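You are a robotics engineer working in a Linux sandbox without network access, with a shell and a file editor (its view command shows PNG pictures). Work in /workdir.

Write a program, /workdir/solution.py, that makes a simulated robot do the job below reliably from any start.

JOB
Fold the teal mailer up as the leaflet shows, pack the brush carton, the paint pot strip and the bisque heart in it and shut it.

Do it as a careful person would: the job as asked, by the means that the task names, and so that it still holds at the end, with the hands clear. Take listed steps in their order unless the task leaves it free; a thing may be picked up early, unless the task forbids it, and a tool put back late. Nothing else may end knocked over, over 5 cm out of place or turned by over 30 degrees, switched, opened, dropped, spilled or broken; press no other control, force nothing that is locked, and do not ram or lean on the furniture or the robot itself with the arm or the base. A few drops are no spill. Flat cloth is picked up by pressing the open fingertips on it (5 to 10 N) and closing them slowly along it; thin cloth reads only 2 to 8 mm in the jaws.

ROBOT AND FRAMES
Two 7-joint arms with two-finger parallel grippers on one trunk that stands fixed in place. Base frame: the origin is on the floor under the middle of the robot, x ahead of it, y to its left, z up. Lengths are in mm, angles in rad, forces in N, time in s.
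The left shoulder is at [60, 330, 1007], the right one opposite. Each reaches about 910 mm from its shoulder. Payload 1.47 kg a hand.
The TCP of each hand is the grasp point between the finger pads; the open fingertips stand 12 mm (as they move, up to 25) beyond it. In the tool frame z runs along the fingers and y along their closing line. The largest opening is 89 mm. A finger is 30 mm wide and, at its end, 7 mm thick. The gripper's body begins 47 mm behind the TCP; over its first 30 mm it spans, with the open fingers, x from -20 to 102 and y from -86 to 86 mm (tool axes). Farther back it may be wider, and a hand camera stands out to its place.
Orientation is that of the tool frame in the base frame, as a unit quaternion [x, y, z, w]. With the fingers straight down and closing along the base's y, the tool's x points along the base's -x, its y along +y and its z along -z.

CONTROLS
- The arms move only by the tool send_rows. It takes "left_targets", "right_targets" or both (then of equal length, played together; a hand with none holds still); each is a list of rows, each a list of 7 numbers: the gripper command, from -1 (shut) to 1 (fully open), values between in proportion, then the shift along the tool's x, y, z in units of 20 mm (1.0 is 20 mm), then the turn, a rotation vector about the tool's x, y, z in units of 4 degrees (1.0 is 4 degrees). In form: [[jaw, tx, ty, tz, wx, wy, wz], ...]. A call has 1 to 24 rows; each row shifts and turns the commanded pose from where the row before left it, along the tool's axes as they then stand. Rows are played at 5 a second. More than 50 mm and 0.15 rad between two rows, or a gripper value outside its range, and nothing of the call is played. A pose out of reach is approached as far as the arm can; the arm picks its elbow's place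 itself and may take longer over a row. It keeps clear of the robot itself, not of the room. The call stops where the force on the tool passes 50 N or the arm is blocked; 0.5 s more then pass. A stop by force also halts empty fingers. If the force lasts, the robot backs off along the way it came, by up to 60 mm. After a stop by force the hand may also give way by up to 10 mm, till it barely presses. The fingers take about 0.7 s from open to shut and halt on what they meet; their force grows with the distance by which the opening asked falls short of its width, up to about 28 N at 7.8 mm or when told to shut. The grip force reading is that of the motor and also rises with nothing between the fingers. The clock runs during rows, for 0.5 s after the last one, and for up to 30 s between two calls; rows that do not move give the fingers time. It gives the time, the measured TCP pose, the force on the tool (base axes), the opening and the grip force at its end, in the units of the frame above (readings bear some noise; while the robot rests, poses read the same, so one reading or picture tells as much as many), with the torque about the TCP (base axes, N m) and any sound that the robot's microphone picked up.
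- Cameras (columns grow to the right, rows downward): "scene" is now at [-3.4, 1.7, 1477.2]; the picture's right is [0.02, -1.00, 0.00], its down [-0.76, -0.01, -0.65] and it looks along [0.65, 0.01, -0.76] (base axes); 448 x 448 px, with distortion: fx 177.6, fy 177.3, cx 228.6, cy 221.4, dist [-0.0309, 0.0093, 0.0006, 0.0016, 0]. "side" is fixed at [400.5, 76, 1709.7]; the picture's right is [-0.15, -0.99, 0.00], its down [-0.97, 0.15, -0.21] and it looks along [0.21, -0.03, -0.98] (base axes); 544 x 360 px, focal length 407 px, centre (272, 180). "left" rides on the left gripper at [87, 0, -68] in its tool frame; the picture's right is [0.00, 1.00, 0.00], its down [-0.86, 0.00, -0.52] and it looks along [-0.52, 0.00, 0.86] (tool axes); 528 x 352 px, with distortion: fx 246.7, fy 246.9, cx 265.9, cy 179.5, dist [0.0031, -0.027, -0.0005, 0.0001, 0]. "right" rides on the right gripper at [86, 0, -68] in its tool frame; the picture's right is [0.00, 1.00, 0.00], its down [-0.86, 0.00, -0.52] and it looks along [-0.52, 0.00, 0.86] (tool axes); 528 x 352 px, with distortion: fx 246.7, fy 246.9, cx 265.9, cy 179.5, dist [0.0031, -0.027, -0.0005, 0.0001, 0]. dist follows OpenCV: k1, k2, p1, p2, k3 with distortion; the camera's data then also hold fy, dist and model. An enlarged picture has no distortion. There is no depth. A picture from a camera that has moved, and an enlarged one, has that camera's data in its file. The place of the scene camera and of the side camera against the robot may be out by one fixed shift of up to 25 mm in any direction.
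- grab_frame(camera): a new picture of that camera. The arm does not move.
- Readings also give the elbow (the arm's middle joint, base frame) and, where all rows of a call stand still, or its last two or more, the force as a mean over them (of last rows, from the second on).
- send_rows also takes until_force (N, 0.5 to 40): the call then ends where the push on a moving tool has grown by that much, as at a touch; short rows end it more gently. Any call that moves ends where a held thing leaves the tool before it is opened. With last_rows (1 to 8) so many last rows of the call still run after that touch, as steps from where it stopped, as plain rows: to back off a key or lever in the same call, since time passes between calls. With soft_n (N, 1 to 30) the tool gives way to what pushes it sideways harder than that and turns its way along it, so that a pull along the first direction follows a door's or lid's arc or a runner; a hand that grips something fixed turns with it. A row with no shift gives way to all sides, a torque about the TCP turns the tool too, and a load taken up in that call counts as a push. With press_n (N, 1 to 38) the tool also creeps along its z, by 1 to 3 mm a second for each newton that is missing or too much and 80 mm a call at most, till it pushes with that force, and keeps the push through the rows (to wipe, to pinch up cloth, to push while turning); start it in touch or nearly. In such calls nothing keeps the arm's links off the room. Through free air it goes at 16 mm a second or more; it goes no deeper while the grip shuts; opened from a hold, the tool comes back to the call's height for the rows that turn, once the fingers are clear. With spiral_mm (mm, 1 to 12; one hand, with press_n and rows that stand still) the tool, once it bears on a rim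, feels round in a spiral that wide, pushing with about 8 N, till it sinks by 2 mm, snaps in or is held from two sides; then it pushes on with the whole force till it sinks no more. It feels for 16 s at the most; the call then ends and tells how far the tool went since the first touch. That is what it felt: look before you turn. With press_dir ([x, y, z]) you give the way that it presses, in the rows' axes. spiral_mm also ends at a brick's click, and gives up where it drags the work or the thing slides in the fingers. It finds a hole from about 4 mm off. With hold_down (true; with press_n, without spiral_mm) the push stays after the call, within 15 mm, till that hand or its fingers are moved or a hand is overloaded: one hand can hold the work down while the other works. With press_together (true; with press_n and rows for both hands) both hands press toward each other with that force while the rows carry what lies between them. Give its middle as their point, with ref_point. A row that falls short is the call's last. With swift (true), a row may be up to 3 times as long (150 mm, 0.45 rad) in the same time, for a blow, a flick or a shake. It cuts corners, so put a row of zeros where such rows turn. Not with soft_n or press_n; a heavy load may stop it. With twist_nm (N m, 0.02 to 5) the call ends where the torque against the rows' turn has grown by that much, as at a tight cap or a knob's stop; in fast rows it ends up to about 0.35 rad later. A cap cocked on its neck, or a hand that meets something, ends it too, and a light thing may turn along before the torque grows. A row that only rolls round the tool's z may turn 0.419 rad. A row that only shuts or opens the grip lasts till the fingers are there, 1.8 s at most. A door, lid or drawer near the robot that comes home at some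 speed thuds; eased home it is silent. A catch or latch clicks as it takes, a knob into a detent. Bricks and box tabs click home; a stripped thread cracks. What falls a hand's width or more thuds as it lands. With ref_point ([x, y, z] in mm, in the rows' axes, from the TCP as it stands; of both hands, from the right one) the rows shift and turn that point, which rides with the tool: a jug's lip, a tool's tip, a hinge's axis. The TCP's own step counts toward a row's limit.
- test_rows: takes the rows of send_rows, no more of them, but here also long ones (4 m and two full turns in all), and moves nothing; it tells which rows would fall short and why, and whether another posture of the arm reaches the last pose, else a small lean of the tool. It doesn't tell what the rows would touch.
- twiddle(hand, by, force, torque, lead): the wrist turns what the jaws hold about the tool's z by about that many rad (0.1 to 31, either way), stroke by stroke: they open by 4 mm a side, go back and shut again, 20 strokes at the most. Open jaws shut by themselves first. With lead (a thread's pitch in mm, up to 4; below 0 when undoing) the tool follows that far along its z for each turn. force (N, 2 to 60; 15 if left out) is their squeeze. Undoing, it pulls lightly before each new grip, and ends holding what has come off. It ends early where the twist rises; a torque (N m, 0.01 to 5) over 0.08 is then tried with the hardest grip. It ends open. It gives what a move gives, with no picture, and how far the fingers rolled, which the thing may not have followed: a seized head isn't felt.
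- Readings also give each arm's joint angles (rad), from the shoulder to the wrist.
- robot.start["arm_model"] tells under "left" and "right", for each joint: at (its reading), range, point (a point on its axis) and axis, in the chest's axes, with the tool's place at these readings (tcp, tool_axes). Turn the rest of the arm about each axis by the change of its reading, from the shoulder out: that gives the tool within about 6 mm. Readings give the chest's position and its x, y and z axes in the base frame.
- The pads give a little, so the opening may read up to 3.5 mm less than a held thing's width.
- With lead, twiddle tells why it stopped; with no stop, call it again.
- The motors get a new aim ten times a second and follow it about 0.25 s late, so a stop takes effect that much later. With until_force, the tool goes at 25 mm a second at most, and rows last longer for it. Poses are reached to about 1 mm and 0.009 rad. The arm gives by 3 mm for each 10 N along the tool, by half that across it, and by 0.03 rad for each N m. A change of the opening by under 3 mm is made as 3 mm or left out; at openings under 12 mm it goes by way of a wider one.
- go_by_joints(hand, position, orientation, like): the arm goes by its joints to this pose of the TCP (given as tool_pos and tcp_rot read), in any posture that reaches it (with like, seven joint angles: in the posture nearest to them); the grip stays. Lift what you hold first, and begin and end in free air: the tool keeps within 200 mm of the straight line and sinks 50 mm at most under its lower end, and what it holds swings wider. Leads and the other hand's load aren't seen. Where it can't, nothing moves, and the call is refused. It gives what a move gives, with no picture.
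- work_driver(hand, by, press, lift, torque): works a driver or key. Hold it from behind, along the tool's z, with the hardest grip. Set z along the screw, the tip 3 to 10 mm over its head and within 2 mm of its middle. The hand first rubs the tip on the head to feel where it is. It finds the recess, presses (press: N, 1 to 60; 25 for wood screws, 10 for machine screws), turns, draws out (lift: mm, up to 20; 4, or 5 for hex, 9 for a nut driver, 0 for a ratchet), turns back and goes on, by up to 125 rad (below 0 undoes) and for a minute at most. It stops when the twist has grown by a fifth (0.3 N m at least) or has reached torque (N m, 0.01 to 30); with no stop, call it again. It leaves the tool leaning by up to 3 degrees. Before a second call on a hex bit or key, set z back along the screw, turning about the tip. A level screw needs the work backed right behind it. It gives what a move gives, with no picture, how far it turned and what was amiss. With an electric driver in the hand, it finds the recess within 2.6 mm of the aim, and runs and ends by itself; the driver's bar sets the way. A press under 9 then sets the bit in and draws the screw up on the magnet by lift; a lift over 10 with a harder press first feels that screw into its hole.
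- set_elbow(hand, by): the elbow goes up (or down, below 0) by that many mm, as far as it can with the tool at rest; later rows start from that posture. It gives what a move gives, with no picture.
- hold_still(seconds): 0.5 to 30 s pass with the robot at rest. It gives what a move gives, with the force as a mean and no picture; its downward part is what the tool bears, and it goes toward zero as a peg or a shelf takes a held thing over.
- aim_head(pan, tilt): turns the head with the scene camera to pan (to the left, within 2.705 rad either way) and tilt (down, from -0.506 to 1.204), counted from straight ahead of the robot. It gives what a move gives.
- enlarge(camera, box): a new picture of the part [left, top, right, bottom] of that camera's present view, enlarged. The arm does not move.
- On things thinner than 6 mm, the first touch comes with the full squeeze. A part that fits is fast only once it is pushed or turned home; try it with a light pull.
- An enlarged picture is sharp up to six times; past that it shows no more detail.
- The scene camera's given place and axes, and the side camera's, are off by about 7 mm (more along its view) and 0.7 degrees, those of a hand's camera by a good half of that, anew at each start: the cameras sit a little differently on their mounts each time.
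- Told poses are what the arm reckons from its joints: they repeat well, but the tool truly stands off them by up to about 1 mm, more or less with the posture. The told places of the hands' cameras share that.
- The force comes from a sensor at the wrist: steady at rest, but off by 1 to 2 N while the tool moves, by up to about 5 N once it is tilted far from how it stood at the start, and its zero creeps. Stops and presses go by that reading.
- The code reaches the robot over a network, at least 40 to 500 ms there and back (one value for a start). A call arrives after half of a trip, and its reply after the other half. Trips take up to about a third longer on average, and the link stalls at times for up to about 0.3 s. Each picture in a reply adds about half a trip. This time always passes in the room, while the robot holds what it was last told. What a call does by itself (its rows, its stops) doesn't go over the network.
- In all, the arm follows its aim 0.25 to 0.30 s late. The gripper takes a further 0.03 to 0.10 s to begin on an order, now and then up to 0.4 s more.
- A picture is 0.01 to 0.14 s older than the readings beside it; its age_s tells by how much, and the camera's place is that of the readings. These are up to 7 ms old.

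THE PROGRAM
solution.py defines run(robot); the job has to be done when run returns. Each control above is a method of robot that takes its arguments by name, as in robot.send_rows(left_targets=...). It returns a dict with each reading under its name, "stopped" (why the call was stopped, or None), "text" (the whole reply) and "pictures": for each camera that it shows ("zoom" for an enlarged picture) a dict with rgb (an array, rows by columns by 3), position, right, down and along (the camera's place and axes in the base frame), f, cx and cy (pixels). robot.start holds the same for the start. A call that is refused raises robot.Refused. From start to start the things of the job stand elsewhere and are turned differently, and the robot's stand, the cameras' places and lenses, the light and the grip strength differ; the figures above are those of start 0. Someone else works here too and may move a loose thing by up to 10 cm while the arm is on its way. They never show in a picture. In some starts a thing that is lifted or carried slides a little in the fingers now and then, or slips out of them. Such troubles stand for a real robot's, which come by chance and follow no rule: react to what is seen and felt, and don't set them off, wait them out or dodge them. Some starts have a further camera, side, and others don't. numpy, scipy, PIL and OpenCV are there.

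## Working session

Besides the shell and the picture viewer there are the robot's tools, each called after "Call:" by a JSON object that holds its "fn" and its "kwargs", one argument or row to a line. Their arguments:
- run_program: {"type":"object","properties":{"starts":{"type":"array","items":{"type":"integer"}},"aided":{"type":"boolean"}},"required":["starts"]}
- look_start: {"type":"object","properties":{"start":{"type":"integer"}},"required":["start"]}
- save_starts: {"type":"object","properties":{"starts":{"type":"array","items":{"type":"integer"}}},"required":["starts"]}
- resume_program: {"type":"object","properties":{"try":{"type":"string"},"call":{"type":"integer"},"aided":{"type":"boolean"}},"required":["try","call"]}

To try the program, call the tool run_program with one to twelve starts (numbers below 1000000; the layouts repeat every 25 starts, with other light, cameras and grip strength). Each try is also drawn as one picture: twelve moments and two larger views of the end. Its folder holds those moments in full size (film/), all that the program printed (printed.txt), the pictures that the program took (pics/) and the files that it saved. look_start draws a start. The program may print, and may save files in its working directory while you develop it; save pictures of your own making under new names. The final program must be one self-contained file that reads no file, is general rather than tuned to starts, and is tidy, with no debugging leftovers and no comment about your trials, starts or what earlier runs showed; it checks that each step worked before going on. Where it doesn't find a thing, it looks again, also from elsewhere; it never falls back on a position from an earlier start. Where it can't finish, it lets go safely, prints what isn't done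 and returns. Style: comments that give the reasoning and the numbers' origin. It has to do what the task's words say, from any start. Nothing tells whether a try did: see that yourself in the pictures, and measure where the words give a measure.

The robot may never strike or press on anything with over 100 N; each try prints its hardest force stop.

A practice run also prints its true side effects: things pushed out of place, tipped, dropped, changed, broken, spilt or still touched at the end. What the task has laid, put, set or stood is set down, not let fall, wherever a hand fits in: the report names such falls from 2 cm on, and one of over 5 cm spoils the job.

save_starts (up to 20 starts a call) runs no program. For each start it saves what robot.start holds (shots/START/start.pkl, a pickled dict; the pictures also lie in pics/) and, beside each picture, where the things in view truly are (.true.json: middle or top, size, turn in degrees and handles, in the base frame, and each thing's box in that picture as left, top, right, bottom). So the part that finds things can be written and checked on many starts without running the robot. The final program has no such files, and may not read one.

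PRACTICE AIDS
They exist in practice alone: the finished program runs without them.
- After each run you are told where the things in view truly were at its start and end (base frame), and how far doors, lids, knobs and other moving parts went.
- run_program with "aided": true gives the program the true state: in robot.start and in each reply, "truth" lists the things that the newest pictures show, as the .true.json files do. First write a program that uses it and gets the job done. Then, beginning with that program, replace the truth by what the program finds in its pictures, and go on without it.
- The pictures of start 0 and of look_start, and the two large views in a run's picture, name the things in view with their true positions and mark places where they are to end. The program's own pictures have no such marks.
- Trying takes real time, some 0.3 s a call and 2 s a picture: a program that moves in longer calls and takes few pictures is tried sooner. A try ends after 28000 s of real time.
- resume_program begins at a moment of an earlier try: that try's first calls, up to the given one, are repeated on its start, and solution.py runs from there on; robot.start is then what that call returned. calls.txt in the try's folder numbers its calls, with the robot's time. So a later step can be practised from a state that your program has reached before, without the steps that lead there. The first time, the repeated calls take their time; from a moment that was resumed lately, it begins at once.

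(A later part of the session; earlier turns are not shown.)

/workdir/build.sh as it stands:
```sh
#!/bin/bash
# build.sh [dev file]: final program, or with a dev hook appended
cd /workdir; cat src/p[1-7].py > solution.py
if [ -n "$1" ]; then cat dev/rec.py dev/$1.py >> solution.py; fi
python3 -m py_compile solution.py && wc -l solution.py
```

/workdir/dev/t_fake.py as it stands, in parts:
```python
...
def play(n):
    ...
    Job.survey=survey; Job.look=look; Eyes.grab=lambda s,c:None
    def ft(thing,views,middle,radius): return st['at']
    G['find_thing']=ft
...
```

View /tmp/h.png

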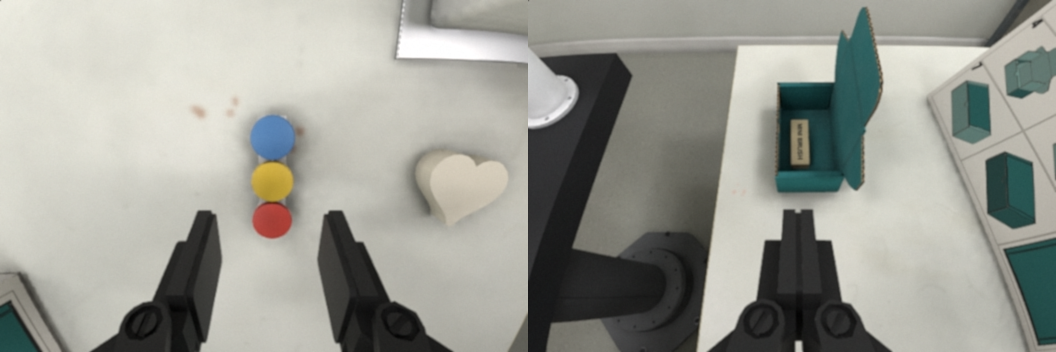

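```bash
cd /workdir; cat src/p2.py; ./build.sh; awk 'length>120{print FILENAME": "FNR}' solution.py; python3 -m pyflakes solution.py 2>&1 | head; grep -n -i "truth\|open(\|pickle\|debug\|start [0-9]\|run [0-9]\|trial" solution.py | head
```

```text
# ------------------------------------------------------------ the mailer's model

# The blank as it lies flat, in the box frame; sizes measured on close-up pictures of it.
# A crease's angle is 0 when flat and 90 when folded as the leaflet shows.
CARD = 3.0  # thickness; the creases lie half way through it
WALL_X, EAR_Y, SIDE_Y, WING_Y = 45.5, 80.0, 83.2, 72.0  # creases of front/back wall, ears, side walls, wings
LID_X, FLAP_X = 102.9, 190.3  # creases of the lid and its tuck flap

Panel = namedtuple("Panel", "parent hinge axis outline")


def blank_panels():
    def whole(half):
        return np.array(half + [(x, -y) for x, y in half[::-1]])

    ear = np.array([(48.5, EAR_Y), (48.5, 116), (50, 119), (53, 120), (83.5, 120), (98.4, 95), (99, EAR_Y)])
    wing = np.array([(104.8, WING_Y), (105.5, 77.5), (108, 85), (113, 94), (121.5, 103.5), (131, 112),
                     (141.8, 119), (165.5, 119), (182, WING_Y)])
    panels = {
        "floor": Panel(None, 0 * X, Z, whole([(-WALL_X, SIDE_Y), (WALL_X, SIDE_Y)])),
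        "front": Panel("floor", -WALL_X * X, Y,
                       whole([(-90.7, 0.1), (-94, 7.8), (-101.7, 11), (-101.7, EAR_Y), (-WALL_X, EAR_Y)])),
        "back": Panel("floor", WALL_X * X, -Y, whole([(WALL_X, EAR_Y), (LID_X, EAR_Y)])),
        "lid": Panel("back", LID_X * X, -Y, whole([(LID_X, WING_Y), (FLAP_X, WING_Y)])),
        "flap": Panel("lid", FLAP_X * X, -Y, whole([(FLAP_X, 66.5), (220, 66.5), (229, 64), (236, 57.5), (239, 48)])),
    }
    for side, s in (("left", 1), ("right", -1)):
        for name, parent, y, outline in (
                ("front ear", "front", EAR_Y, ear * (-1, 1)),
                ("back ear", "back", EAR_Y, ear),
                ("wall", "floor", SIDE_Y, [(-46.5, SIDE_Y), (46.5, SIDE_Y), (46.5, 140.3), (-46.5, 140.3)]),
                ("top", f"{side} wall", 140.3, [(-42.3, 140.3), (42.3, 140.3), (42, 147.1), (-42, 147.1)]),
                ("inner", f"{side} top", 147.1, [(-42, 147.1), (42, 147.1), (39.2, 200.7), (-39.2, 200.7)]),
                ("wing", "lid", WING_Y, wing)):
            panels[f"{side} {name}"] = Panel(parent, s * y * Y, s * X, np.array(outline) * (1, s))
    return panels


PANELS = blank_panels()


def flat_blank(frame):
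    """A mailer's state: its frame's four numbers and the angle of each panel's crease."""
    return {**frame._asdict(), **dict.fromkeys(PANELS, 0.0)}


def frame_of(box):
    return Frame(*(box[key] for key in Frame._fields))


def at_height(points, z):
    points = np.asarray(points, float)
    return np.concatenate([points, np.full(points.shape[:-1] + (1,), z)], -1)


def panel_places(box):
    """For each panel, the turn and shift that take it from the flat blank to the base frame."""
    places = {None: (rotation(Z, box["yaw"]), np.array(frame_of(box)[:3]))}
    for name, panel in PANELS.items():
        turn, shift = places[panel.parent]
        fold, hinge = rotation(panel.axis, box[name]), panel.hinge + CARD / 2 * Z
        places[name] = turn @ fold, turn @ (hinge - fold @ hinge) + shift
    return [np.array(part) for part in zip(*list(places.values())[1:])]


class Card:
    """The mailer's surfaces: teal faces and brown cut edges."""

    def __init__(self):
        self.corners = [at_height(panel.outline, z) for panel in PANELS.values() for z in (0, CARD)]
        self.labels = np.full((512, 512), -1, np.int32)  # which panel lies at (X + 256, Y + 256)
        for number, panel in enumerate(PANELS.values()):
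            cv2.fillPoly(self.labels, [np.int32(panel.outline[:, ::-1].round() + 256)], number)
        cuts = [(number, *cut) for number, name in enumerate(PANELS) for cut in self.cuts_of(name)]
        self.cut_panel, self.cut_quad, self.cut_normal = map(np.array, zip(*cuts))

    def label_at(self, points):
        cells = np.clip(np.nan_to_num(points[..., :2]).round() + 256, 0, 511).astype(int)
        return self.labels[cells[..., 0], cells[..., 1]]

    def cuts_of(self, name):
        """Short pieces of a panel's outline that aren't creases, with their outward normals."""
        outline, names = PANELS[name].outline, list(PANELS)
        joined = [i for i, other in enumerate(names) if other == PANELS[name].parent or PANELS[other].parent == name]
        sense = np.sign(cv2.contourArea(np.float32(outline), oriented=True))
        for a, b in zip(outline, np.roll(outline, -1, 0)):
            normal = np.cross(unit([*(b - a), 0]), Z) * sense
            ends = np.linspace(a, b, int(np.linalg.norm(b - a) / 10) + 2)
            for p, q in zip(ends, ends[1:]):
                if self.label_at((p + q) / 2 + 2 * normal[:2]) not in joined:
                    yield [(*p, 0), (*q, 0), (*q, CARD), (*p, CARD)], normal

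    def surfaces(self, box):
        """The faces and the cut edges as polygons in the base frame."""
        turns, shifts = panel_places(box)
        faces = [corners @ turns[i // 2].T + shifts[i // 2] for i, corners in enumerate(self.corners)]
        return faces, self.cut_quad @ turns[self.cut_panel].swapaxes(1, 2) + shifts[self.cut_panel, None]

    def cuts_seen(self, box, eye):
        """Which cut edges face the eye and aren't behind a panel."""
        turns, shifts = panel_places(box)
        normals = (turns[self.cut_panel] @ self.cut_normal[..., None])[..., 0]
        middles = self.surfaces(box)[1].mean(1) + normals
        seen = ((eye - middles) * normals).sum(1) > 0
        for number, (turn, shift) in enumerate(zip(turns, shifts)):
            start, end = (middles - shift) @ turn - CARD / 2 * Z, (eye - shift) @ turn - CARD / 2 * Z
            share = start[:, 2] / (start[:, 2] - end[2] + 1e-9)  # where the ray meets the panel's plane
            hit = self.label_at(start + share[:, None] * (end - start)) == number
            seen &= ~(hit & (share > 0) & (share < 1) & (self.cut_panel != number))
        return seen


MAILER = Card()


# --------------------------------------------------------------------- pictures

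def balanced(rgb):
    """Colours as shares of the picture's white, which is taken from its bright, dull parts."""
    rgb = rgb.astype(np.float32)
    sample = rgb[::4, ::4].reshape(-1, 3)
    dull = sample[np.ptp(sample, axis=1) <= 0.3 * sample.max(1)]
    if len(dull) < 50:
        return rgb / 200
    return rgb / np.maximum(np.median(dull[dull.sum(1) >= np.percentile(dull.sum(1), 70)], axis=0), 1)


def teal_share(rgb):
    """How much of each pixel is teal. The excess of green over red mixes linearly across an
    outline, so it is set against its peak nearby; teal in deep shade is told by its ratio."""
    red, green, blue = cv2.split(cv2.GaussianBlur(rgb, (0, 0), 0.6))
    excess = green - red - np.abs(blue - green)
    ratio = excess / (green + 0.04)
    near = np.ones((7, 7), np.uint8)
    share = excess / np.maximum(cv2.dilate(excess, near), 0.02) * (cv2.dilate(ratio, near) > 0.3)
    return np.clip(np.maximum(2 * share - 0.5, 5 * ratio - 1.75), 0, 1)


class View:
    """One picture, freed of distortion and colour cast, with the robot's own arms masked.
    `mount` is its camera's error: a shift and a turn in the camera's axes."""

    def __init__(self, picture, mount, balls):
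        self.mount = mount
        self.given = np.array(picture["position"]), np.column_stack([picture[k] for k in ("right", "down", "along")])
        self.focal = np.array([picture["f"], picture.get("fy", picture["f"])])
        self.centre = np.array([picture["cx"], picture["cy"]]) - 0.5  # OpenCV counts from the first pixel's middle
        rgb = np.asarray(picture["rgb"])
        self.size = np.array(rgb.shape[1::-1])
        inside = np.ones(rgb.shape[:2], np.float32)
        if picture.get("dist") is not None:
            lens = np.array([[self.focal[0], 0, self.centre[0]], [0, self.focal[1], self.centre[1]], [0, 0, 1]])
            rgb, inside = (cv2.undistort(image, lens, np.array(picture["dist"], float)) for image in (rgb, inside))
        self.rgb = balanced(rgb)
        self.teal = teal_share(self.rgb)
        self.clear = np.float32(inside > 0.99)
        offsets = balls[:, :3] - self.eye
        tangents = (offsets ** 2).sum(1) - balls[:, 3] ** 2
        outside = tangents > 0  # a hand's camera sits inside its own ball
        self.hide((self.rays() @ offsets[outside].T > np.sqrt(tangents[outside])).any(-1))

    @property
    def eye(self):
        return self.given[0] + self.given[1] @ self.mount[:3]

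    @property
    def axes(self):
        return self.given[1] @ rotation(self.mount[3:])

    def rays(self):
        """The directions of every fourth pixel."""
        columns, rows = np.meshgrid(*(np.arange(1.5, n, 4) for n in self.size))
        rays = at_height((np.stack([columns, rows], -1) - self.centre) / self.focal, 1) @ self.axes.T
        return rays / np.linalg.norm(rays, axis=-1, keepdims=True)

    def hide(self, rays):
        self.clear *= cv2.resize(np.float32(rays), tuple(self.size)) < 0.2

    def project(self, points):
        local = (points - self.eye) @ self.axes
        return self.centre + self.focal * local[..., :2] / np.maximum(local[..., 2:], 5)

    def sample(self, image, points):
        """The image's values at base-frame points (rows, columns, 3), and where they are seen."""
        pixels = np.float32(np.clip(self.project(points), -10, 1e4))
        values, seen = (cv2.remap(source, pixels, None, cv2.INTER_LINEAR) for source in (image, self.clear))
        return values, (seen > 0.99) & ((points - self.eye) @ self.axes[:, 2] > 5)


class Sheet:
    """A view at a chosen grain (mm a pixel), against which the model is drawn and compared."""

    def __init__(self, view, box, grain):
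        self.view = view
        self.distance = np.linalg.norm(view.eye - frame_of(box)[:3])
        self.size = tuple(np.int32(view.size * min(1, self.distance / view.focal[0] / grain)))
        self.teal, clear = (cv2.resize(image, self.size, interpolation=cv2.INTER_AREA)
                            for image in (view.teal, view.clear))
        self.clear = np.float32(clear > 0.99)
        self.cuts = MAILER.cuts_seen(box, view.eye)

    def draw(self, box):
        """The teal that the model would show; drawn three times as fine for smooth outlines."""
        faces, quads = MAILER.surfaces(box)
        scale = 3 * np.array(self.size) / self.view.size
        pixels = self.view.project(np.vstack(faces + [quads[self.cuts].reshape(-1, 3)]))
        pixels = np.int32(np.clip((pixels + 0.5) * scale - 0.5, -1e4, 1e4) * 16)
        *faces, quads = np.split(pixels, np.cumsum([len(face) for face in faces]))
        canvas = np.zeros((3 * self.size[1], 3 * self.size[0]), np.uint8)
        for face in faces:
            cv2.fillPoly(canvas, [face], 255, shift=4)
        cv2.fillPoly(canvas, list(quads.reshape(-1, 4, 2)), 0, shift=4)
        return np.float32(cv2.resize(canvas, self.size, interpolation=cv2.INTER_AREA)) / 255

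    def error(self, box):
        # The factor makes a whole outline count as a measurement good to about 0.2 pixels.
        return 0.3 * cv2.GaussianBlur((self.draw(box) - self.teal) * self.clear, (0, 0), 1.0).ravel()


def fit(box, views, spreads, mounts=(), grains=(8, 3, 1.2)):
    """Adjust the box's numbers named in `spreads`, and the camera mounts, till the model looks
    like the views (Gauss-Newton, coarse to fine). Each number is drawn towards its first value
    according to its spread, so that one which no view shows stays as it is.
    Gives the standard error of each of the box's numbers."""
    # (owner, key, spread, change that moves the picture by about a millimetre)
    unknowns = [(box, key, spread, 0.4 if key == "yaw" else 1.0) for key, spread in spreads.items()]
    for mount, shift, turn in mounts:
        unknowns += [(mount, i, shift, 1.0) if i < 3 else (mount, i, turn, 0.12) for i in range(6)]
    first = np.array([owner[key] for owner, key, _, _ in unknowns])
    stiffness = np.array([spread ** -2.0 for _, _, spread, _ in unknowns])
    for grain in grains:
        for _ in range(15 if grain > 2 else 6):
            normal = np.diag(stiffness)
            pull = stiffness * (first - [owner[key] for owner, key, _, _ in unknowns])
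            for sheet in (Sheet(view, box, grain) for view in views):
                slopes = {}
                for i, (owner, key, _, size) in enumerate(unknowns):
                    if owner is box or owner is sheet.view.mount:
                        value, change = owner[key], 0.6 * grain * size
                        owner[key] = value + change
                        ahead = sheet.error(box)
                        owner[key] = value - change
                        slopes[i] = (ahead - sheet.error(box)) / (2 * change)
                        owner[key] = value
                used, slope = list(slopes), np.array(list(slopes.values()))
                normal[np.ix_(used, used)] += slope @ slope.T
                pull[used] -= slope @ sheet.error(box)
            step = np.linalg.solve(normal, pull)
            for (owner, key, _, _), change in zip(unknowns, step):
                owner[key] += change
            if all(abs(change) < 0.12 * grain * size for (*_, size), change in zip(unknowns, step)):
                break
    return dict(zip(spreads, np.sqrt(np.diag(np.linalg.inv(normal)))))


def scan(box, views, choices, grain):
    """Give the box the best of some sets of values; of equally good ones the first."""
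    sheets = [Sheet(view, box, grain) for view in views]

    def cost(choice):
        trial = {**box, **choice}
        for sheet in sheets:
            sheet.cuts = MAILER.cuts_seen(trial, sheet.view.eye) if grain < 5 else sheet.cuts
        return sum((sheet.error(trial) ** 2).sum() for sheet in sheets)

    box.update(min(choices, key=cost))


def track(box, views, folded):
    """Follow the box in new views. The creases named in `folded` may stand at any angle, since a
    step may have failed. Others change little, and those folded into the box's inside can't be seen."""
    place = dict(x=15, y=15, yaw=8)
    fit(box, views, {**place, **dict.fromkeys(folded, 20)}, grains=(8, 3))
    for name in folded:
        scan(box, views, [{name: angle} for angle in (box[name], *np.arange(0.0, 130, 6))], 2)
    seen = [name for name in list(PANELS)[1:] if name in ("front", "back", "lid") or box[name] < 30]
    fit(box, views, {**place, **dict.fromkeys(seen, 5), **dict.fromkeys(folded, 15)}, grains=(3, 1.2))


def relocate(box, views):
    """Find the box's place again within 12 cm and 30 degrees."""
    shifts = range(-120, 121, 20)
    scan(box, views, [dict(x=box["x"] + x, y=box["y"] + y, yaw=box["yaw"] + turn)
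                      for x, y, turn in itertools.product(shifts, shifts, range(-30, 31, 15))], 10)


def misfit(box, views):
    """The mean gap between the model's outline and the teal near it in the views, in mm."""
    wrong = length = 0
    for sheet in (Sheet(view, box, 2) for view in views):
        drawn = sheet.draw(box)
        outline = cv2.morphologyEx(np.uint8(drawn > 0.5), cv2.MORPH_GRADIENT, np.ones((3, 3), np.uint8))
        near = cv2.dilate(outline, np.ones((13, 13), np.uint8)) * sheet.clear
        wrong += ((np.abs(drawn - sheet.teal) > 0.6) * near).sum()
        length += (outline * sheet.clear).sum() / 2
    return 2 * wrong / length if length > 50 else np.inf


def grid(frame, x_range, y_range, cell):
    """Base-frame points on a grid in the frame's plane; rows run along its X, columns along its Y."""
    xs, ys = (np.arange(low, high + cell / 2, cell) for low, high in (x_range, y_range))
    return frame.to_base(at_height(np.stack(np.meshgrid(xs, ys, indexing="ij"), -1), 0))


def outline_of(box, frame, x_range, y_range, cell):
    """The box as seen from straight above, as a mask on grid(frame, ...)."""
    mask = np.zeros(grid(frame, x_range, y_range, cell).shape[:2], np.uint8)
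    for face in MAILER.surfaces(box)[0]:
        cells = (frame.to_local(face)[:, :2] - (x_range[0], y_range[0])) / cell
        cv2.fillPoly(mask, [np.int32(cells[:, ::-1].round())], 1)
    return mask


def search_blank(views, z):
    """The flat blank's rough frame: its outline is slid and turned over a plan view of all that is teal."""
    points = grid(Frame(0, 0, z, 0), (250, 1000), (-600, 600), 6)
    votes = [(2 * teal - 1) * seen for teal, seen in (view.sample(view.teal, points) for view in views)]
    plan = np.float32(np.sum(votes, 0) / np.maximum(np.count_nonzero(votes, axis=0), 1))
    best = (-np.inf,)
    for yaw in range(-180, 180, 10):
        inside = outline_of(flat_blank(Frame(0, 0, 0, yaw)), Frame(0, 0, 0, 0), (-282, 282), (-282, 282), 6)
        pattern = np.float32(2.0 * inside - cv2.dilate(inside, np.ones((9, 9), np.uint8)))  # with a rim that isn't teal
        score = cv2.filter2D(plan, -1, pattern / np.abs(pattern).sum(), borderType=cv2.BORDER_CONSTANT)
        best = max(best, (score.max(), *points.reshape(-1, 3)[score.argmax()], yaw))
    return Frame(*best[1:]) if best[0] > 0.45 else None
2062 solution.py
python3.13: No module named pyflakes
682:        trial = {**box, **choice}
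684:            sheet.cuts = MAILER.cuts_seen(trial, sheet.view.eye) if grain < 5 else sheet.cuts
685:        return sum((sheet.error(trial) ** 2).sum() for sheet in sheets)
```

```bash
cd /workdir; sed -i 's/\btrial\b/guess/g' src/p2.py; ./build.sh; export OMP_NUM_THREADS=1 OPENBLAS_NUM_THREADS=1; sed -i 's/def ft(thing,views,middle,radius)/def ft(thing,views,middle,radius,expected=None)/' dev/t_fake.py; TO=200 python3 dev/t_fake.py 21 | head -1; rm -rf keep/src_066; cp -r src keep/src_066; md5sum solution.py; tail -5 solution.py
```

```text
2062 solution.py
21 E430.0 yc48.0 t=795 cpu=28 strip:l90/0>(54,-288) carton:r0/12>(126,-96) carton:r90/12>box strip:r90/12>box heart:r0/12>box 
24506394c134a343a2614bcd4c350cee  solution.py
                job.retreat()
            print("Not done:", "; ".join(step.what for step in to_do))
            return
        del to_do[0]
    print("The mailer is folded, packed and shut.")
```

Call:
{"fn": "run_program", "kwargs": {
  "starts": [201,204,205,209,210,211,212,214,215,219,220,221]
}}

```text
start 201: the program ran to its end; ended at 1094 s after 646 calls; force stops 0; side effects: none; picture: runs/066_start201/film.png
truly, at the start (base frame, mm): teal mailer middle [571.0, -36.0, 751.0], turned -96.0 degrees; brush carton middle [678.0, -210.0, 758.0], turned -17.0 degrees; teal mailer inside top [575.0, -36.0, 753.0], turned -96.0 degrees; paint pot strip middle [790.0, 176.0, 758.0], turned -44.0 degrees; bisque heart middle [517.0, -322.0, 758.0], turned 77.0 degrees; drying fan plug middle [515.0, -472.0, 865.0], turned 0.0 degrees; teal mailer right inner wall middle [554.0, -210.0, 751.0], turned to -0.0 degrees (shut 90.0, open 0.0); teal mailer left front ear middle [509.0, 70.0, 751.0], turned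 to -0.0 degrees (shut 90.0, open 0.0); teal mailer right wall top middle [557.0, -179.0, 751.0], turned to -0.0 degrees (shut 90.0, open 0.0); teal mailer right front ear middle [489.0, -128.0, 751.0], turned to -0.0 degrees (shut 90.0, open 0.0); teal mailer left inner wall middle [588.0, 138.0, 751.0], turned to -0.0 degrees (shut 90.0, open 0.0); teal mailer left wall top middle [585.0, 107.0, 751.0], turned to -0.0 degrees (shut 90.0, open 0.0); teal mailer right outer wall middle [560.0, -147.0, 751.0], turned to -0.0 degrees (shut 90.0, open 0.0); teal mailer left outer wall middle [582.0, 76.0, 751.0], turned to -0.0 degrees (shut 90.0, open 0.0); teal mailer front wall middle [498.0, -29.0, 751.0], turned to 0.0 degrees (shut 90.0, open 0.0); teal mailer right back ear middle [634.0, -142.0, 751.0], turned to 0.0 degrees (shut 90.0, open 0.0)
truly, at the end (base frame, mm): teal mailer middle [576.0, 91.0, 751.0], turned -90.0 degrees; brush carton middle [563.0, 89.0, 761.0], turned 90.0 degrees; teal mailer inside top [580.0, 91.0, 753.0], turned -90.0 degrees; paint pot strip middle [599.0, 90.0, 761.0], turned 90.0 degrees; bisque heart middle [581.0, 90.0, 777.0], turned 180.0 degrees; teal mailer left wall top middle [575.0, 171.0, 808.0], turned to 92.2 degrees (shut 90.0, open 0.0); teal mailer right wall top middle [576.0, 11.0, 808.0], turned to 92.2 degrees (shut 90.0, open 0.0); teal mailer left outer wall middle [575.0, 175.0, 780.0], turned to 89.5 degrees (shut 90.0, open 0.0); teal mailer right outer wall middle [576.0, 8.0, 780.0], turned to 89.5 degrees (shut 90.0, open 0.0); teal mailer left front ear middle [549.0, 171.0, 779.0], turned to 89.4 degrees (shut 90.0, open 0.0); teal mailer left inner wall middle [575.0, 168.0, 781.0], turned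 to 87.0 degrees (shut 90.0, open 0.0); teal mailer right front ear middle [550.0, 11.0, 779.0], turned to 89.4 degrees (shut 90.0, open 0.0); teal mailer left lid wing middle [577.0, 161.0, 786.0], turned to 94.8 degrees (shut 90.0, open 0.0); teal mailer right inner wall middle [576.0, 15.0, 781.0], turned to 87.1 degrees (shut 90.0, open 0.0); teal mailer left back ear middle [601.0, 171.0, 778.0], turned to 89.4 degrees (shut 90.0, open 0.0); teal mailer right lid wing middle [578.0, 19.0, 786.0], turned to 89.1 degrees (shut 90.0, open 0.0)
truly, parts that move: teal mailer right inner wall turns from 90 (shut) to 0 (open) degrees: -0 at the start, -0 to 109.8 on the way, 87.1 at the end; teal mailer left front ear turns from 90 (shut) to 0 (open) degrees: -0 at the start, -5.9 to 170.2 on the way, 89.4 at the end; teal mailer right wall top turns from 90 (shut) to 0 (open) degrees: -0 at the start, -0 to 92.2 on the way, 92.2 at the end; teal mailer right front ear turns from 90 (shut) to 0 (open) degrees: -0 at the start, -5.9 to 164.9 on the way, 89.4 at the end; teal mailer left inner wall turns from 90 (shut) to 0 (open) degrees: -0 at the start, -0 to 108.7 on the way, 87 at the end; teal mailer left wall top turns from 90 (shut) to 0 (open) degrees: -0 at the start, -0 to 99.1 on the way, 92.2 at the end; teal mailer right outer wall turns from 90 (shut) to 0 (open) degrees: -0 at the start, -0 to 90.6 on the way, 89.5 at the end; teal mailer left outer wall turns from 90 (shut) to 0 (open) degrees: -0 at the start, -0.4 to 90.6 on the way, 89.5 at the end
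find the mailer and the things
make room for the work
lift the back wall
fold the back wall up
lift the front wall
fold the front wall up
fold the left front ear in
fold the left back ear in
fold the right front ear in
fold the right back ear in
roll the right wall over
roll the left wall over
pack the brush carton
pack the paint pot strip
pack the bisque heart
fold the left wing in
fold the right wing and the tuck flap in
shut the lid
The mailer is folded, packed and shut.

start 204: the program ran to its end; ended at 966 s after 568 calls; force stops 0; side effects: none; picture: runs/066_start204/film.png
truly, at the start (base frame, mm): teal mailer middle [564.0, 56.0, 751.0], turned -118.0 degrees; brush carton middle [616.0, -172.0, 758.0], turned 162.0 degrees; teal mailer inside top [567.0, 54.0, 753.0], turned -118.0 degrees; paint pot strip middle [517.0, 312.0, 758.0], turned 26.0 degrees; bisque heart middle [733.0, -194.0, 758.0], turned -64.0 degrees; drying fan plug middle [515.0, -372.0, 865.0], turned 0.0 degrees; teal mailer right inner wall middle [482.0, -99.0, 751.0], turned to -0.0 degrees (shut 90.0, open 0.0); teal mailer front wall middle [498.0, 90.0, 751.0], turned to 0.0 degrees (shut 90.0, open 0.0); teal mailer left front ear middle [546.0, 178.0, 751.0], turned to -0.0 degrees (shut 90.0, open 0.0); teal mailer right wall top middle [497.0, -71.0, 751.0], turned to -0.0 degrees (shut 90.0, open 0.0); teal mailer right outer wall middle [511.0, -43.0, 751.0], turned to -0.0 degrees (shut 90.0, open 0.0); teal mailer right front ear middle [453.0, 2.0, 751.0], turned to -0.0 degrees (shut 90.0, open 0.0); teal mailer left outer wall middle [616.0, 155.0, 751.0], turned to -0.0 degrees (shut 90.0, open 0.0); teal mailer right back ear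 middle [581.0, -66.0, 751.0], turned to 0.0 degrees (shut 90.0, open 0.0); teal mailer left wall top middle [631.0, 183.0, 751.0], turned to -0.0 degrees (shut 90.0, open 0.0); teal mailer left inner wall middle [645.0, 211.0, 751.0], turned to -0.0 degrees (shut 90.0, open 0.0)
truly, at the end (base frame, mm): teal mailer middle [576.0, 175.0, 751.0], turned -86.0 degrees; brush carton middle [562.0, 176.0, 761.0], turned -88.0 degrees; teal mailer inside top [580.0, 175.0, 753.0], turned -86.0 degrees; paint pot strip middle [598.0, 179.0, 761.0], turned 94.0 degrees; bisque heart middle [582.0, 178.0, 777.0], turned -176.0 degrees; teal mailer left wall top middle [571.0, 255.0, 808.0], turned to 92.2 degrees (shut 90.0, open 0.0); teal mailer right wall top middle [582.0, 95.0, 809.0], turned to 87.6 degrees (shut 90.0, open 0.0); teal mailer left outer wall middle [571.0, 258.0, 780.0], turned to 89.5 degrees (shut 90.0, open 0.0); teal mailer right outer wall middle [582.0, 92.0, 780.0], turned to 89.5 degrees (shut 90.0, open 0.0); teal mailer right front ear middle [555.0, 93.0, 779.0], turned to 89.4 degrees (shut 90.0, open 0.0); teal mailer left front ear middle [545.0, 253.0, 779.0], turned to 89.4 degrees (shut 90.0, open 0.0); teal mailer left inner wall middle [572.0, 251.0, 781.0], turned to 87.1 degrees (shut 90.0, open 0.0); teal mailer left back ear middle [597.0, 257.0, 778.0], turned to 89.4 degrees (shut 90.0, open 0.0); teal mailer left lid wing middle [574.0, 245.0, 786.0], turned to 94.6 degrees (shut 90.0, open 0.0); teal mailer right inner wall middle [581.0, 99.0, 781.0], turned to 91.6 degrees (shut 90.0, open 0.0); teal mailer right lid wing middle [583.0, 103.0, 786.0], turned to 89.1 degrees (shut 90.0, open 0.0)
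truly, parts that move: teal mailer right inner wall turns from 90 (shut) to 0 (open) degrees: -0 at the start, -0 to 109.4 on the way, 91.6 at the end; teal mailer front wall turns from 90 (shut) to 0 (open) degrees: 0 at the start, -1.9 to 136.2 on the way, 89.2 at the end; teal mailer left front ear turns from 90 (shut) to 0 (open) degrees: -0 at the start, -3.3 to 165.2 on the way, 89.4 at the end; teal mailer right wall top turns from 90 (shut) to 0 (open) degrees: -0 at the start, -0 to 93.3 on the way, 87.6 at the end; teal mailer right outer wall turns from 90 (shut) to 0 (open) degrees: -0 at the start, -0 to 90.7 on the way, 89.5 at the end; teal mailer right front ear turns from 90 (shut) to 0 (open) degrees: -0 at the start, -3.3 to 172 on the way, 89.4 at the end; teal mailer left outer wall turns from 90 (shut) to 0 (open) degrees: -0 at the start, -3.4 to 90.5 on the way, 89.5 at the end; teal mailer right back ear turns from 90 (shut) to 0 (open) degrees: 0 at the start, -29.6 to 172 on the way, 89.4 at the end
find the mailer and the things
make room for the work
lift the back wall
fold the back wall up
lift the front wall
fold the front wall up
fold the left front ear in
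fold the left back ear in
fold the right front ear in
fold the right back ear in
roll the right wall over
roll the left wall over
pack the brush carton
pack the paint pot strip
pack the bisque heart
fold the left wing in
fold the right wing and the tuck flap in
shut the lid
The mailer is folded, packed and shut.

start 205: the program ran to its end; ended at 1163 s after 632 calls; force stops 0; side effects: none; picture: runs/066_start205/film.png
truly, at the start (base frame, mm): teal mailer middle [504.0, -98.0, 751.0], turned -97.0 degrees; brush carton middle [707.0, -281.0, 758.0], turned -156.0 degrees; teal mailer inside top [508.0, -99.0, 753.0], turned -97.0 degrees; paint pot strip middle [625.0, 92.0, 758.0], turned 0.0 degrees; bisque heart middle [604.0, -335.0, 758.0], turned -160.0 degrees; teal mailer left front ear middle [446.0, 10.0, 751.0], turned to -0.0 degrees (shut 90.0, open 0.0); drying fan plug middle [515.0, -472.0, 865.0], turned 0.0 degrees; teal mailer left wall top middle [523.0, 45.0, 751.0], turned to -0.0 degrees (shut 90.0, open 0.0); teal mailer left inner wall middle [527.0, 75.0, 751.0], turned to -0.0 degrees (shut 90.0, open 0.0); teal mailer left outer wall middle [519.0, 13.0, 751.0], turned to -0.0 degrees (shut 90.0, open 0.0); teal mailer front wall middle [431.0, -88.0, 751.0], turned to -0.0 degrees (shut 90.0, open 0.0); teal mailer right front ear middle [420.0, -187.0, 751.0], turned to -0.0 degrees (shut 90.0, open 0.0); teal mailer right inner wall middle [482.0, -271.0, 751.0], turned to -0.0 degrees (shut 90.0, open 0.0); teal mailer right wall top middle [486.0, -241.0, 751.0], turned to -0.0 degrees (shut 90.0, open 0.0); teal mailer right outer wall middle [490.0, -209.0, 751.0], turned to -0.0 degrees (shut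 90.0, open 0.0); teal mailer left back ear middle [589.0, -9.0, 751.0], turned to 0.0 degrees (shut 90.0, open 0.0)
truly, at the end (base frame, mm): teal mailer middle [578.0, 93.0, 751.0], turned -90.0 degrees; brush carton middle [566.0, 91.0, 761.0], turned -90.0 degrees; teal mailer inside top [582.0, 93.0, 753.0], turned -90.0 degrees; paint pot strip middle [602.0, 91.0, 761.0], turned 91.0 degrees; bisque heart middle [583.0, 90.0, 777.0], turned -1.0 degrees; teal mailer left wall top middle [578.0, 173.0, 808.0], turned to 91.1 degrees (shut 90.0, open 0.0); teal mailer right wall top middle [578.0, 12.0, 808.0], turned to 91.9 degrees (shut 90.0, open 0.0); teal mailer left outer wall middle [578.0, 176.0, 780.0], turned to 89.5 degrees (shut 90.0, open 0.0); teal mailer left front ear middle [552.0, 173.0, 779.0], turned to 89.4 degrees (shut 90.0, open 0.0); teal mailer left inner wall middle [578.0, 169.0, 781.0], turned to 88.1 degrees (shut 90.0, open 0.0); teal mailer right outer wall middle [578.0, 9.0, 780.0], turned to 89.5 degrees (shut 90.0, open 0.0); teal mailer left lid wing middle [580.0, 163.0, 786.0], turned to 93.8 degrees (shut 90.0, open 0.0); teal mailer right front ear middle [552.0, 13.0, 779.0], turned to 89.4 degrees (shut 90.0, open 0.0); teal mailer left back ear middle [604.0, 173.0, 778.0], turned to 89.4 degrees (shut 90.0, open 0.0); teal mailer right inner wall middle [578.0, 16.0, 781.0], turned to 87.4 degrees (shut 90.0, open 0.0); teal mailer right lid wing middle [580.0, 20.0, 786.0], turned to 89.1 degrees (shut 90.0, open 0.0)
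truly, parts that move: teal mailer left front ear turns from 90 (shut) to 0 (open) degrees: -0 at the start, -6.3 to 168.6 on the way, 89.4 at the end; teal mailer left wall top turns from 90 (shut) to 0 (open) degrees: -0 at the start, -0 to 99.1 on the way, 91.1 at the end; teal mailer left inner wall turns from 90 (shut) to 0 (open) degrees: -0 at the start, -0 to 109.1 on the way, 88.1 at the end; teal mailer left outer wall turns from 90 (shut) to 0 (open) degrees: -0 at the start, -0.2 to 90.6 on the way, 89.5 at the end; teal mailer front wall turns from 90 (shut) to 0 (open) degrees: -0 at the start, -1.8 to 137.8 on the way, 89.2 at the end; teal mailer right front ear turns from 90 (shut) to 0 (open) degrees: -0 at the start, -6.3 to 167.8 on the way, 89.4 at the end; teal mailer right inner wall turns from 90 (shut) to 0 (open) degrees: -0 at the start, -0 to 109.9 on the way, 87.4 at the end; teal mailer right wall top turns from 90 (shut) to 0 (open) degrees: -0 at the start, -0 to 91.9 on the way, 91.9 at the end
find the mailer and the things
make room for the work
lift the back wall
fold the back wall up
lift the front wall
fold the front wall up
fold the left front ear in
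fold the left back ear in
fold the right front ear in
fold the right back ear in
roll the right wall over
roll the left wall over
pack the brush carton
pack the paint pot strip
pack the bisque heart
fold the left wing in
fold the right wing and the tuck flap in
shut the lid
The mailer is folded, packed and shut.

start 209: the program ran to its end; ended at 1011 s after 577 calls; force stops 0; side effects: none; picture: runs/066_start209/film.png
truly, at the start (base frame, mm): teal mailer middle [600.0, -56.0, 751.0], turned -103.0 degrees; brush carton middle [637.0, -307.0, 758.0], turned -94.0 degrees; teal mailer inside top [604.0, -57.0, 753.0], turned -103.0 degrees; paint pot strip middle [697.0, 215.0, 758.0], turned 162.0 degrees; bisque heart middle [732.0, -373.0, 758.0], turned -79.0 degrees; drying fan plug middle [515.0, -472.0, 865.0], turned 0.0 degrees; teal mailer left front ear middle [552.0, 57.0, 751.0], turned to -0.0 degrees (shut 90.0, open 0.0); teal mailer front wall middle [529.0, -40.0, 751.0], turned to 0.0 degrees (shut 90.0, open 0.0); teal mailer right front ear middle [508.0, -137.0, 751.0], turned to -0.0 degrees (shut 90.0, open 0.0); teal mailer right inner wall middle [562.0, -227.0, 751.0], turned to -0.0 degrees (shut 90.0, open 0.0); teal mailer right wall top middle [569.0, -197.0, 751.0], turned to -0.0 degrees (shut 90.0, open 0.0); teal mailer right outer wall middle [576.0, -165.0, 751.0], turned to -0.0 degrees (shut 90.0, open 0.0); teal mailer left outer wall middle [625.0, 53.0, 751.0], turned to -0.0 degrees (shut 90.0, open 0.0); teal mailer left wall top middle [632.0, 84.0, 751.0], turned to -0.0 degrees (shut 90.0, open 0.0); teal mailer left inner wall middle [639.0, 114.0, 751.0], turned to -0.0 degrees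 (shut 90.0, open 0.0); teal mailer right back ear middle [649.0, -169.0, 751.0], turned to 0.0 degrees (shut 90.0, open 0.0)
truly, at the end (base frame, mm): teal mailer middle [577.0, 95.0, 751.0], turned -90.0 degrees; brush carton middle [565.0, 94.0, 761.0], turned 89.0 degrees; teal mailer inside top [581.0, 95.0, 753.0], turned -90.0 degrees; paint pot strip middle [598.0, 94.0, 761.0], turned 89.0 degrees; bisque heart middle [580.0, 94.0, 777.0], turned 0.0 degrees; teal mailer left wall top middle [577.0, 176.0, 809.0], turned to 90.4 degrees (shut 90.0, open 0.0); teal mailer right wall top middle [576.0, 15.0, 808.0], turned to 92.2 degrees (shut 90.0, open 0.0); teal mailer left outer wall middle [577.0, 179.0, 780.0], turned to 89.5 degrees (shut 90.0, open 0.0); teal mailer left front ear middle [551.0, 176.0, 779.0], turned to 89.6 degrees (shut 90.0, open 0.0); teal mailer right outer wall middle [576.0, 12.0, 780.0], turned to 89.5 degrees (shut 90.0, open 0.0); teal mailer left inner wall middle [577.0, 172.0, 781.0], turned to 88.9 degrees (shut 90.0, open 0.0); teal mailer left lid wing middle [579.0, 166.0, 786.0], turned to 94.5 degrees (shut 90.0, open 0.0); teal mailer right front ear middle [550.0, 16.0, 779.0], turned to 89.3 degrees (shut 90.0, open 0.0); teal mailer left back ear middle [602.0, 175.0, 778.0], turned to 89.4 degrees (shut 90.0, open 0.0); teal mailer right inner wall middle [576.0, 19.0, 781.0], turned to 87.1 degrees (shut 90.0, open 0.0); teal mailer right lid wing middle [578.0, 23.0, 786.0], turned to 89.1 degrees (shut 90.0, open 0.0)
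truly, parts that move: teal mailer left front ear turns from 90 (shut) to 0 (open) degrees: -0 at the start, -6.2 to 170.5 on the way, 89.6 at the end; teal mailer front wall turns from 90 (shut) to 0 (open) degrees: 0 at the start, -1.9 to 137.7 on the way, 89.2 at the end; teal mailer right front ear turns from 90 (shut) to 0 (open) degrees: -0 at the start, -6.2 to 166.2 on the way, 89.3 at the end; teal mailer right inner wall turns from 90 (shut) to 0 (open) degrees: -0 at the start, -0 to 102.6 on the way, 87.1 at the end; teal mailer right wall top turns from 90 (shut) to 0 (open) degrees: -0 at the start, -0 to 92.2 on the way, 92.2 at the end; teal mailer right outer wall turns from 90 (shut) to 0 (open) degrees: -0 at the start, -0 to 90.6 on the way, 89.5 at the end; teal mailer left outer wall turns from 90 (shut) to 0 (open) degrees: -0 at the start, -0.3 to 90.6 on the way, 89.5 at the end; teal mailer left wall top turns from 90 (shut) to 0 (open) degrees: -0 at the start, -0 to 99 on the way, 90.4 at the end
find the mailer and the things
make room for the work
lift the back wall
fold the back wall up
lift the front wall
fold the front wall up
fold the left front ear in
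fold the left back ear in
fold the right front ear in
fold the right back ear in
roll the right wall over
roll the left wall over
pack the brush carton
pack the paint pot strip
pack the bisque heart
fold the left wing in
fold the right wing and the tuck flap in
shut the lid
The mailer is folded, packed and shut.

start 210: the program ran to its end; ended at 983 s after 589 calls; force stops 0; side effects: none; picture: runs/066_start210/film.png
truly, at the start (base frame, mm): teal mailer middle [576.0, -82.0, 751.0], turned -56.0 degrees; brush carton middle [636.0, -357.0, 758.0], turned 86.0 degrees; teal mailer inside top [579.0, -80.0, 753.0], turned -56.0 degrees; paint pot strip middle [564.0, 132.0, 758.0], turned -167.0 degrees; bisque heart middle [761.0, -287.0, 758.0], turned 155.0 degrees; teal mailer left inner wall middle [479.0, 63.0, 751.0], turned to -0.0 degrees (shut 90.0, open 0.0); teal mailer left wall top middle [496.0, 38.0, 751.0], turned to -0.0 degrees (shut 90.0, open 0.0); teal mailer left outer wall middle [514.0, 11.0, 751.0], turned to -0.0 degrees (shut 90.0, open 0.0); teal mailer front wall middle [515.0, -123.0, 751.0], turned to 0.0 degrees (shut 90.0, open 0.0); drying fan plug middle [515.0, -472.0, 865.0], turned 0.0 degrees; teal mailer right front ear middle [571.0, -205.0, 751.0], turned to -0.0 degrees (shut 90.0, open 0.0); teal mailer left back ear middle [581.0, 41.0, 751.0], turned to 0.0 degrees (shut 90.0, open 0.0); teal mailer left front ear middle [461.0, -40.0, 751.0], turned to -0.0 degrees (shut 90.0, open 0.0); teal mailer left lid wing middle [646.0, 76.0, 751.0], turned to 0.0 degrees (shut 90.0, open 0.0); teal mailer right outer wall middle [639.0, -175.0, 751.0], turned to -0.0 degrees (shut 90.0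, open 0.0); teal mailer right wall top middle [656.0, -201.0, 751.0], turned to -0.0 degrees (shut 90.0, open 0.0)
truly, at the end (base frame, mm): teal mailer middle [576.0, 91.0, 751.0], turned -89.0 degrees; brush carton middle [565.0, 89.0, 761.0], turned -90.0 degrees; teal mailer inside top [580.0, 91.0, 753.0], turned -89.0 degrees; paint pot strip middle [600.0, 91.0, 761.0], turned 90.0 degrees; bisque heart middle [582.0, 91.0, 777.0], turned -179.0 degrees; teal mailer left wall top middle [575.0, 171.0, 809.0], turned to 88.7 degrees (shut 90.0, open 0.0); teal mailer right wall top middle [577.0, 11.0, 808.0], turned to 91.8 degrees (shut 90.0, open 0.0); teal mailer left outer wall middle [575.0, 174.0, 780.0], turned to 89.5 degrees (shut 90.0, open 0.0); teal mailer left front ear middle [548.0, 171.0, 779.0], turned to 89.4 degrees (shut 90.0, open 0.0); teal mailer right outer wall middle [577.0, 7.0, 780.0], turned to 89.5 degrees (shut 90.0, open 0.0); teal mailer left inner wall middle [575.0, 167.0, 781.0], turned to 90.6 degrees (shut 90.0, open 0.0); teal mailer right front ear middle [551.0, 10.0, 779.0], turned to 89.4 degrees (shut 90.0, open 0.0); teal mailer left lid wing middle [577.0, 161.0, 786.0], turned to 94.6 degrees (shut 90.0, open 0.0); teal mailer left back ear middle [600.0, 171.0, 778.0], turned to 89.4 degrees (shut 90.0, open 0.0); teal mailer right inner wall middle [577.0, 14.0, 781.0], turned to 87.5 degrees (shut 90.0, open 0.0); teal mailer right lid wing middle [579.0, 19.0, 786.0], turned to 89.0 degrees (shut 90.0, open 0.0)
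truly, parts that move: teal mailer left inner wall turns from 90 (shut) to 0 (open) degrees: -0 at the start, -0 to 108.5 on the way, 90.6 at the end; teal mailer left wall top turns from 90 (shut) to 0 (open) degrees: -0 at the start, -0 to 99.1 on the way, 88.7 at the end; teal mailer left outer wall turns from 90 (shut) to 0 (open) degrees: -0 at the start, -0.5 to 90.6 on the way, 89.5 at the end; teal mailer front wall turns from 90 (shut) to 0 (open) degrees: 0 at the start, -1.8 to 137.8 on the way, 89.2 at the end; teal mailer right front ear turns from 90 (shut) to 0 (open) degrees: -0 at the start, -6.6 to 165.8 on the way, 89.4 at the end; teal mailer left back ear turns from 90 (shut) to 0 (open) degrees: 0 at the start, -27.9 to 172 on the way, 89.4 at the end; teal mailer left front ear turns from 90 (shut) to 0 (open) degrees: -0 at the start, -6.6 to 169.4 on the way, 89.4 at the end; teal mailer left lid wing turns from 90 (shut) to 0 (open) degrees: 0 at the start, 0 to 172 on the way, 94.6 at the end
find the mailer and the things
make room for the work
lift the back wall
fold the back wall up
lift the front wall
fold the front wall up
fold the left front ear in
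fold the left back ear in
fold the right front ear in
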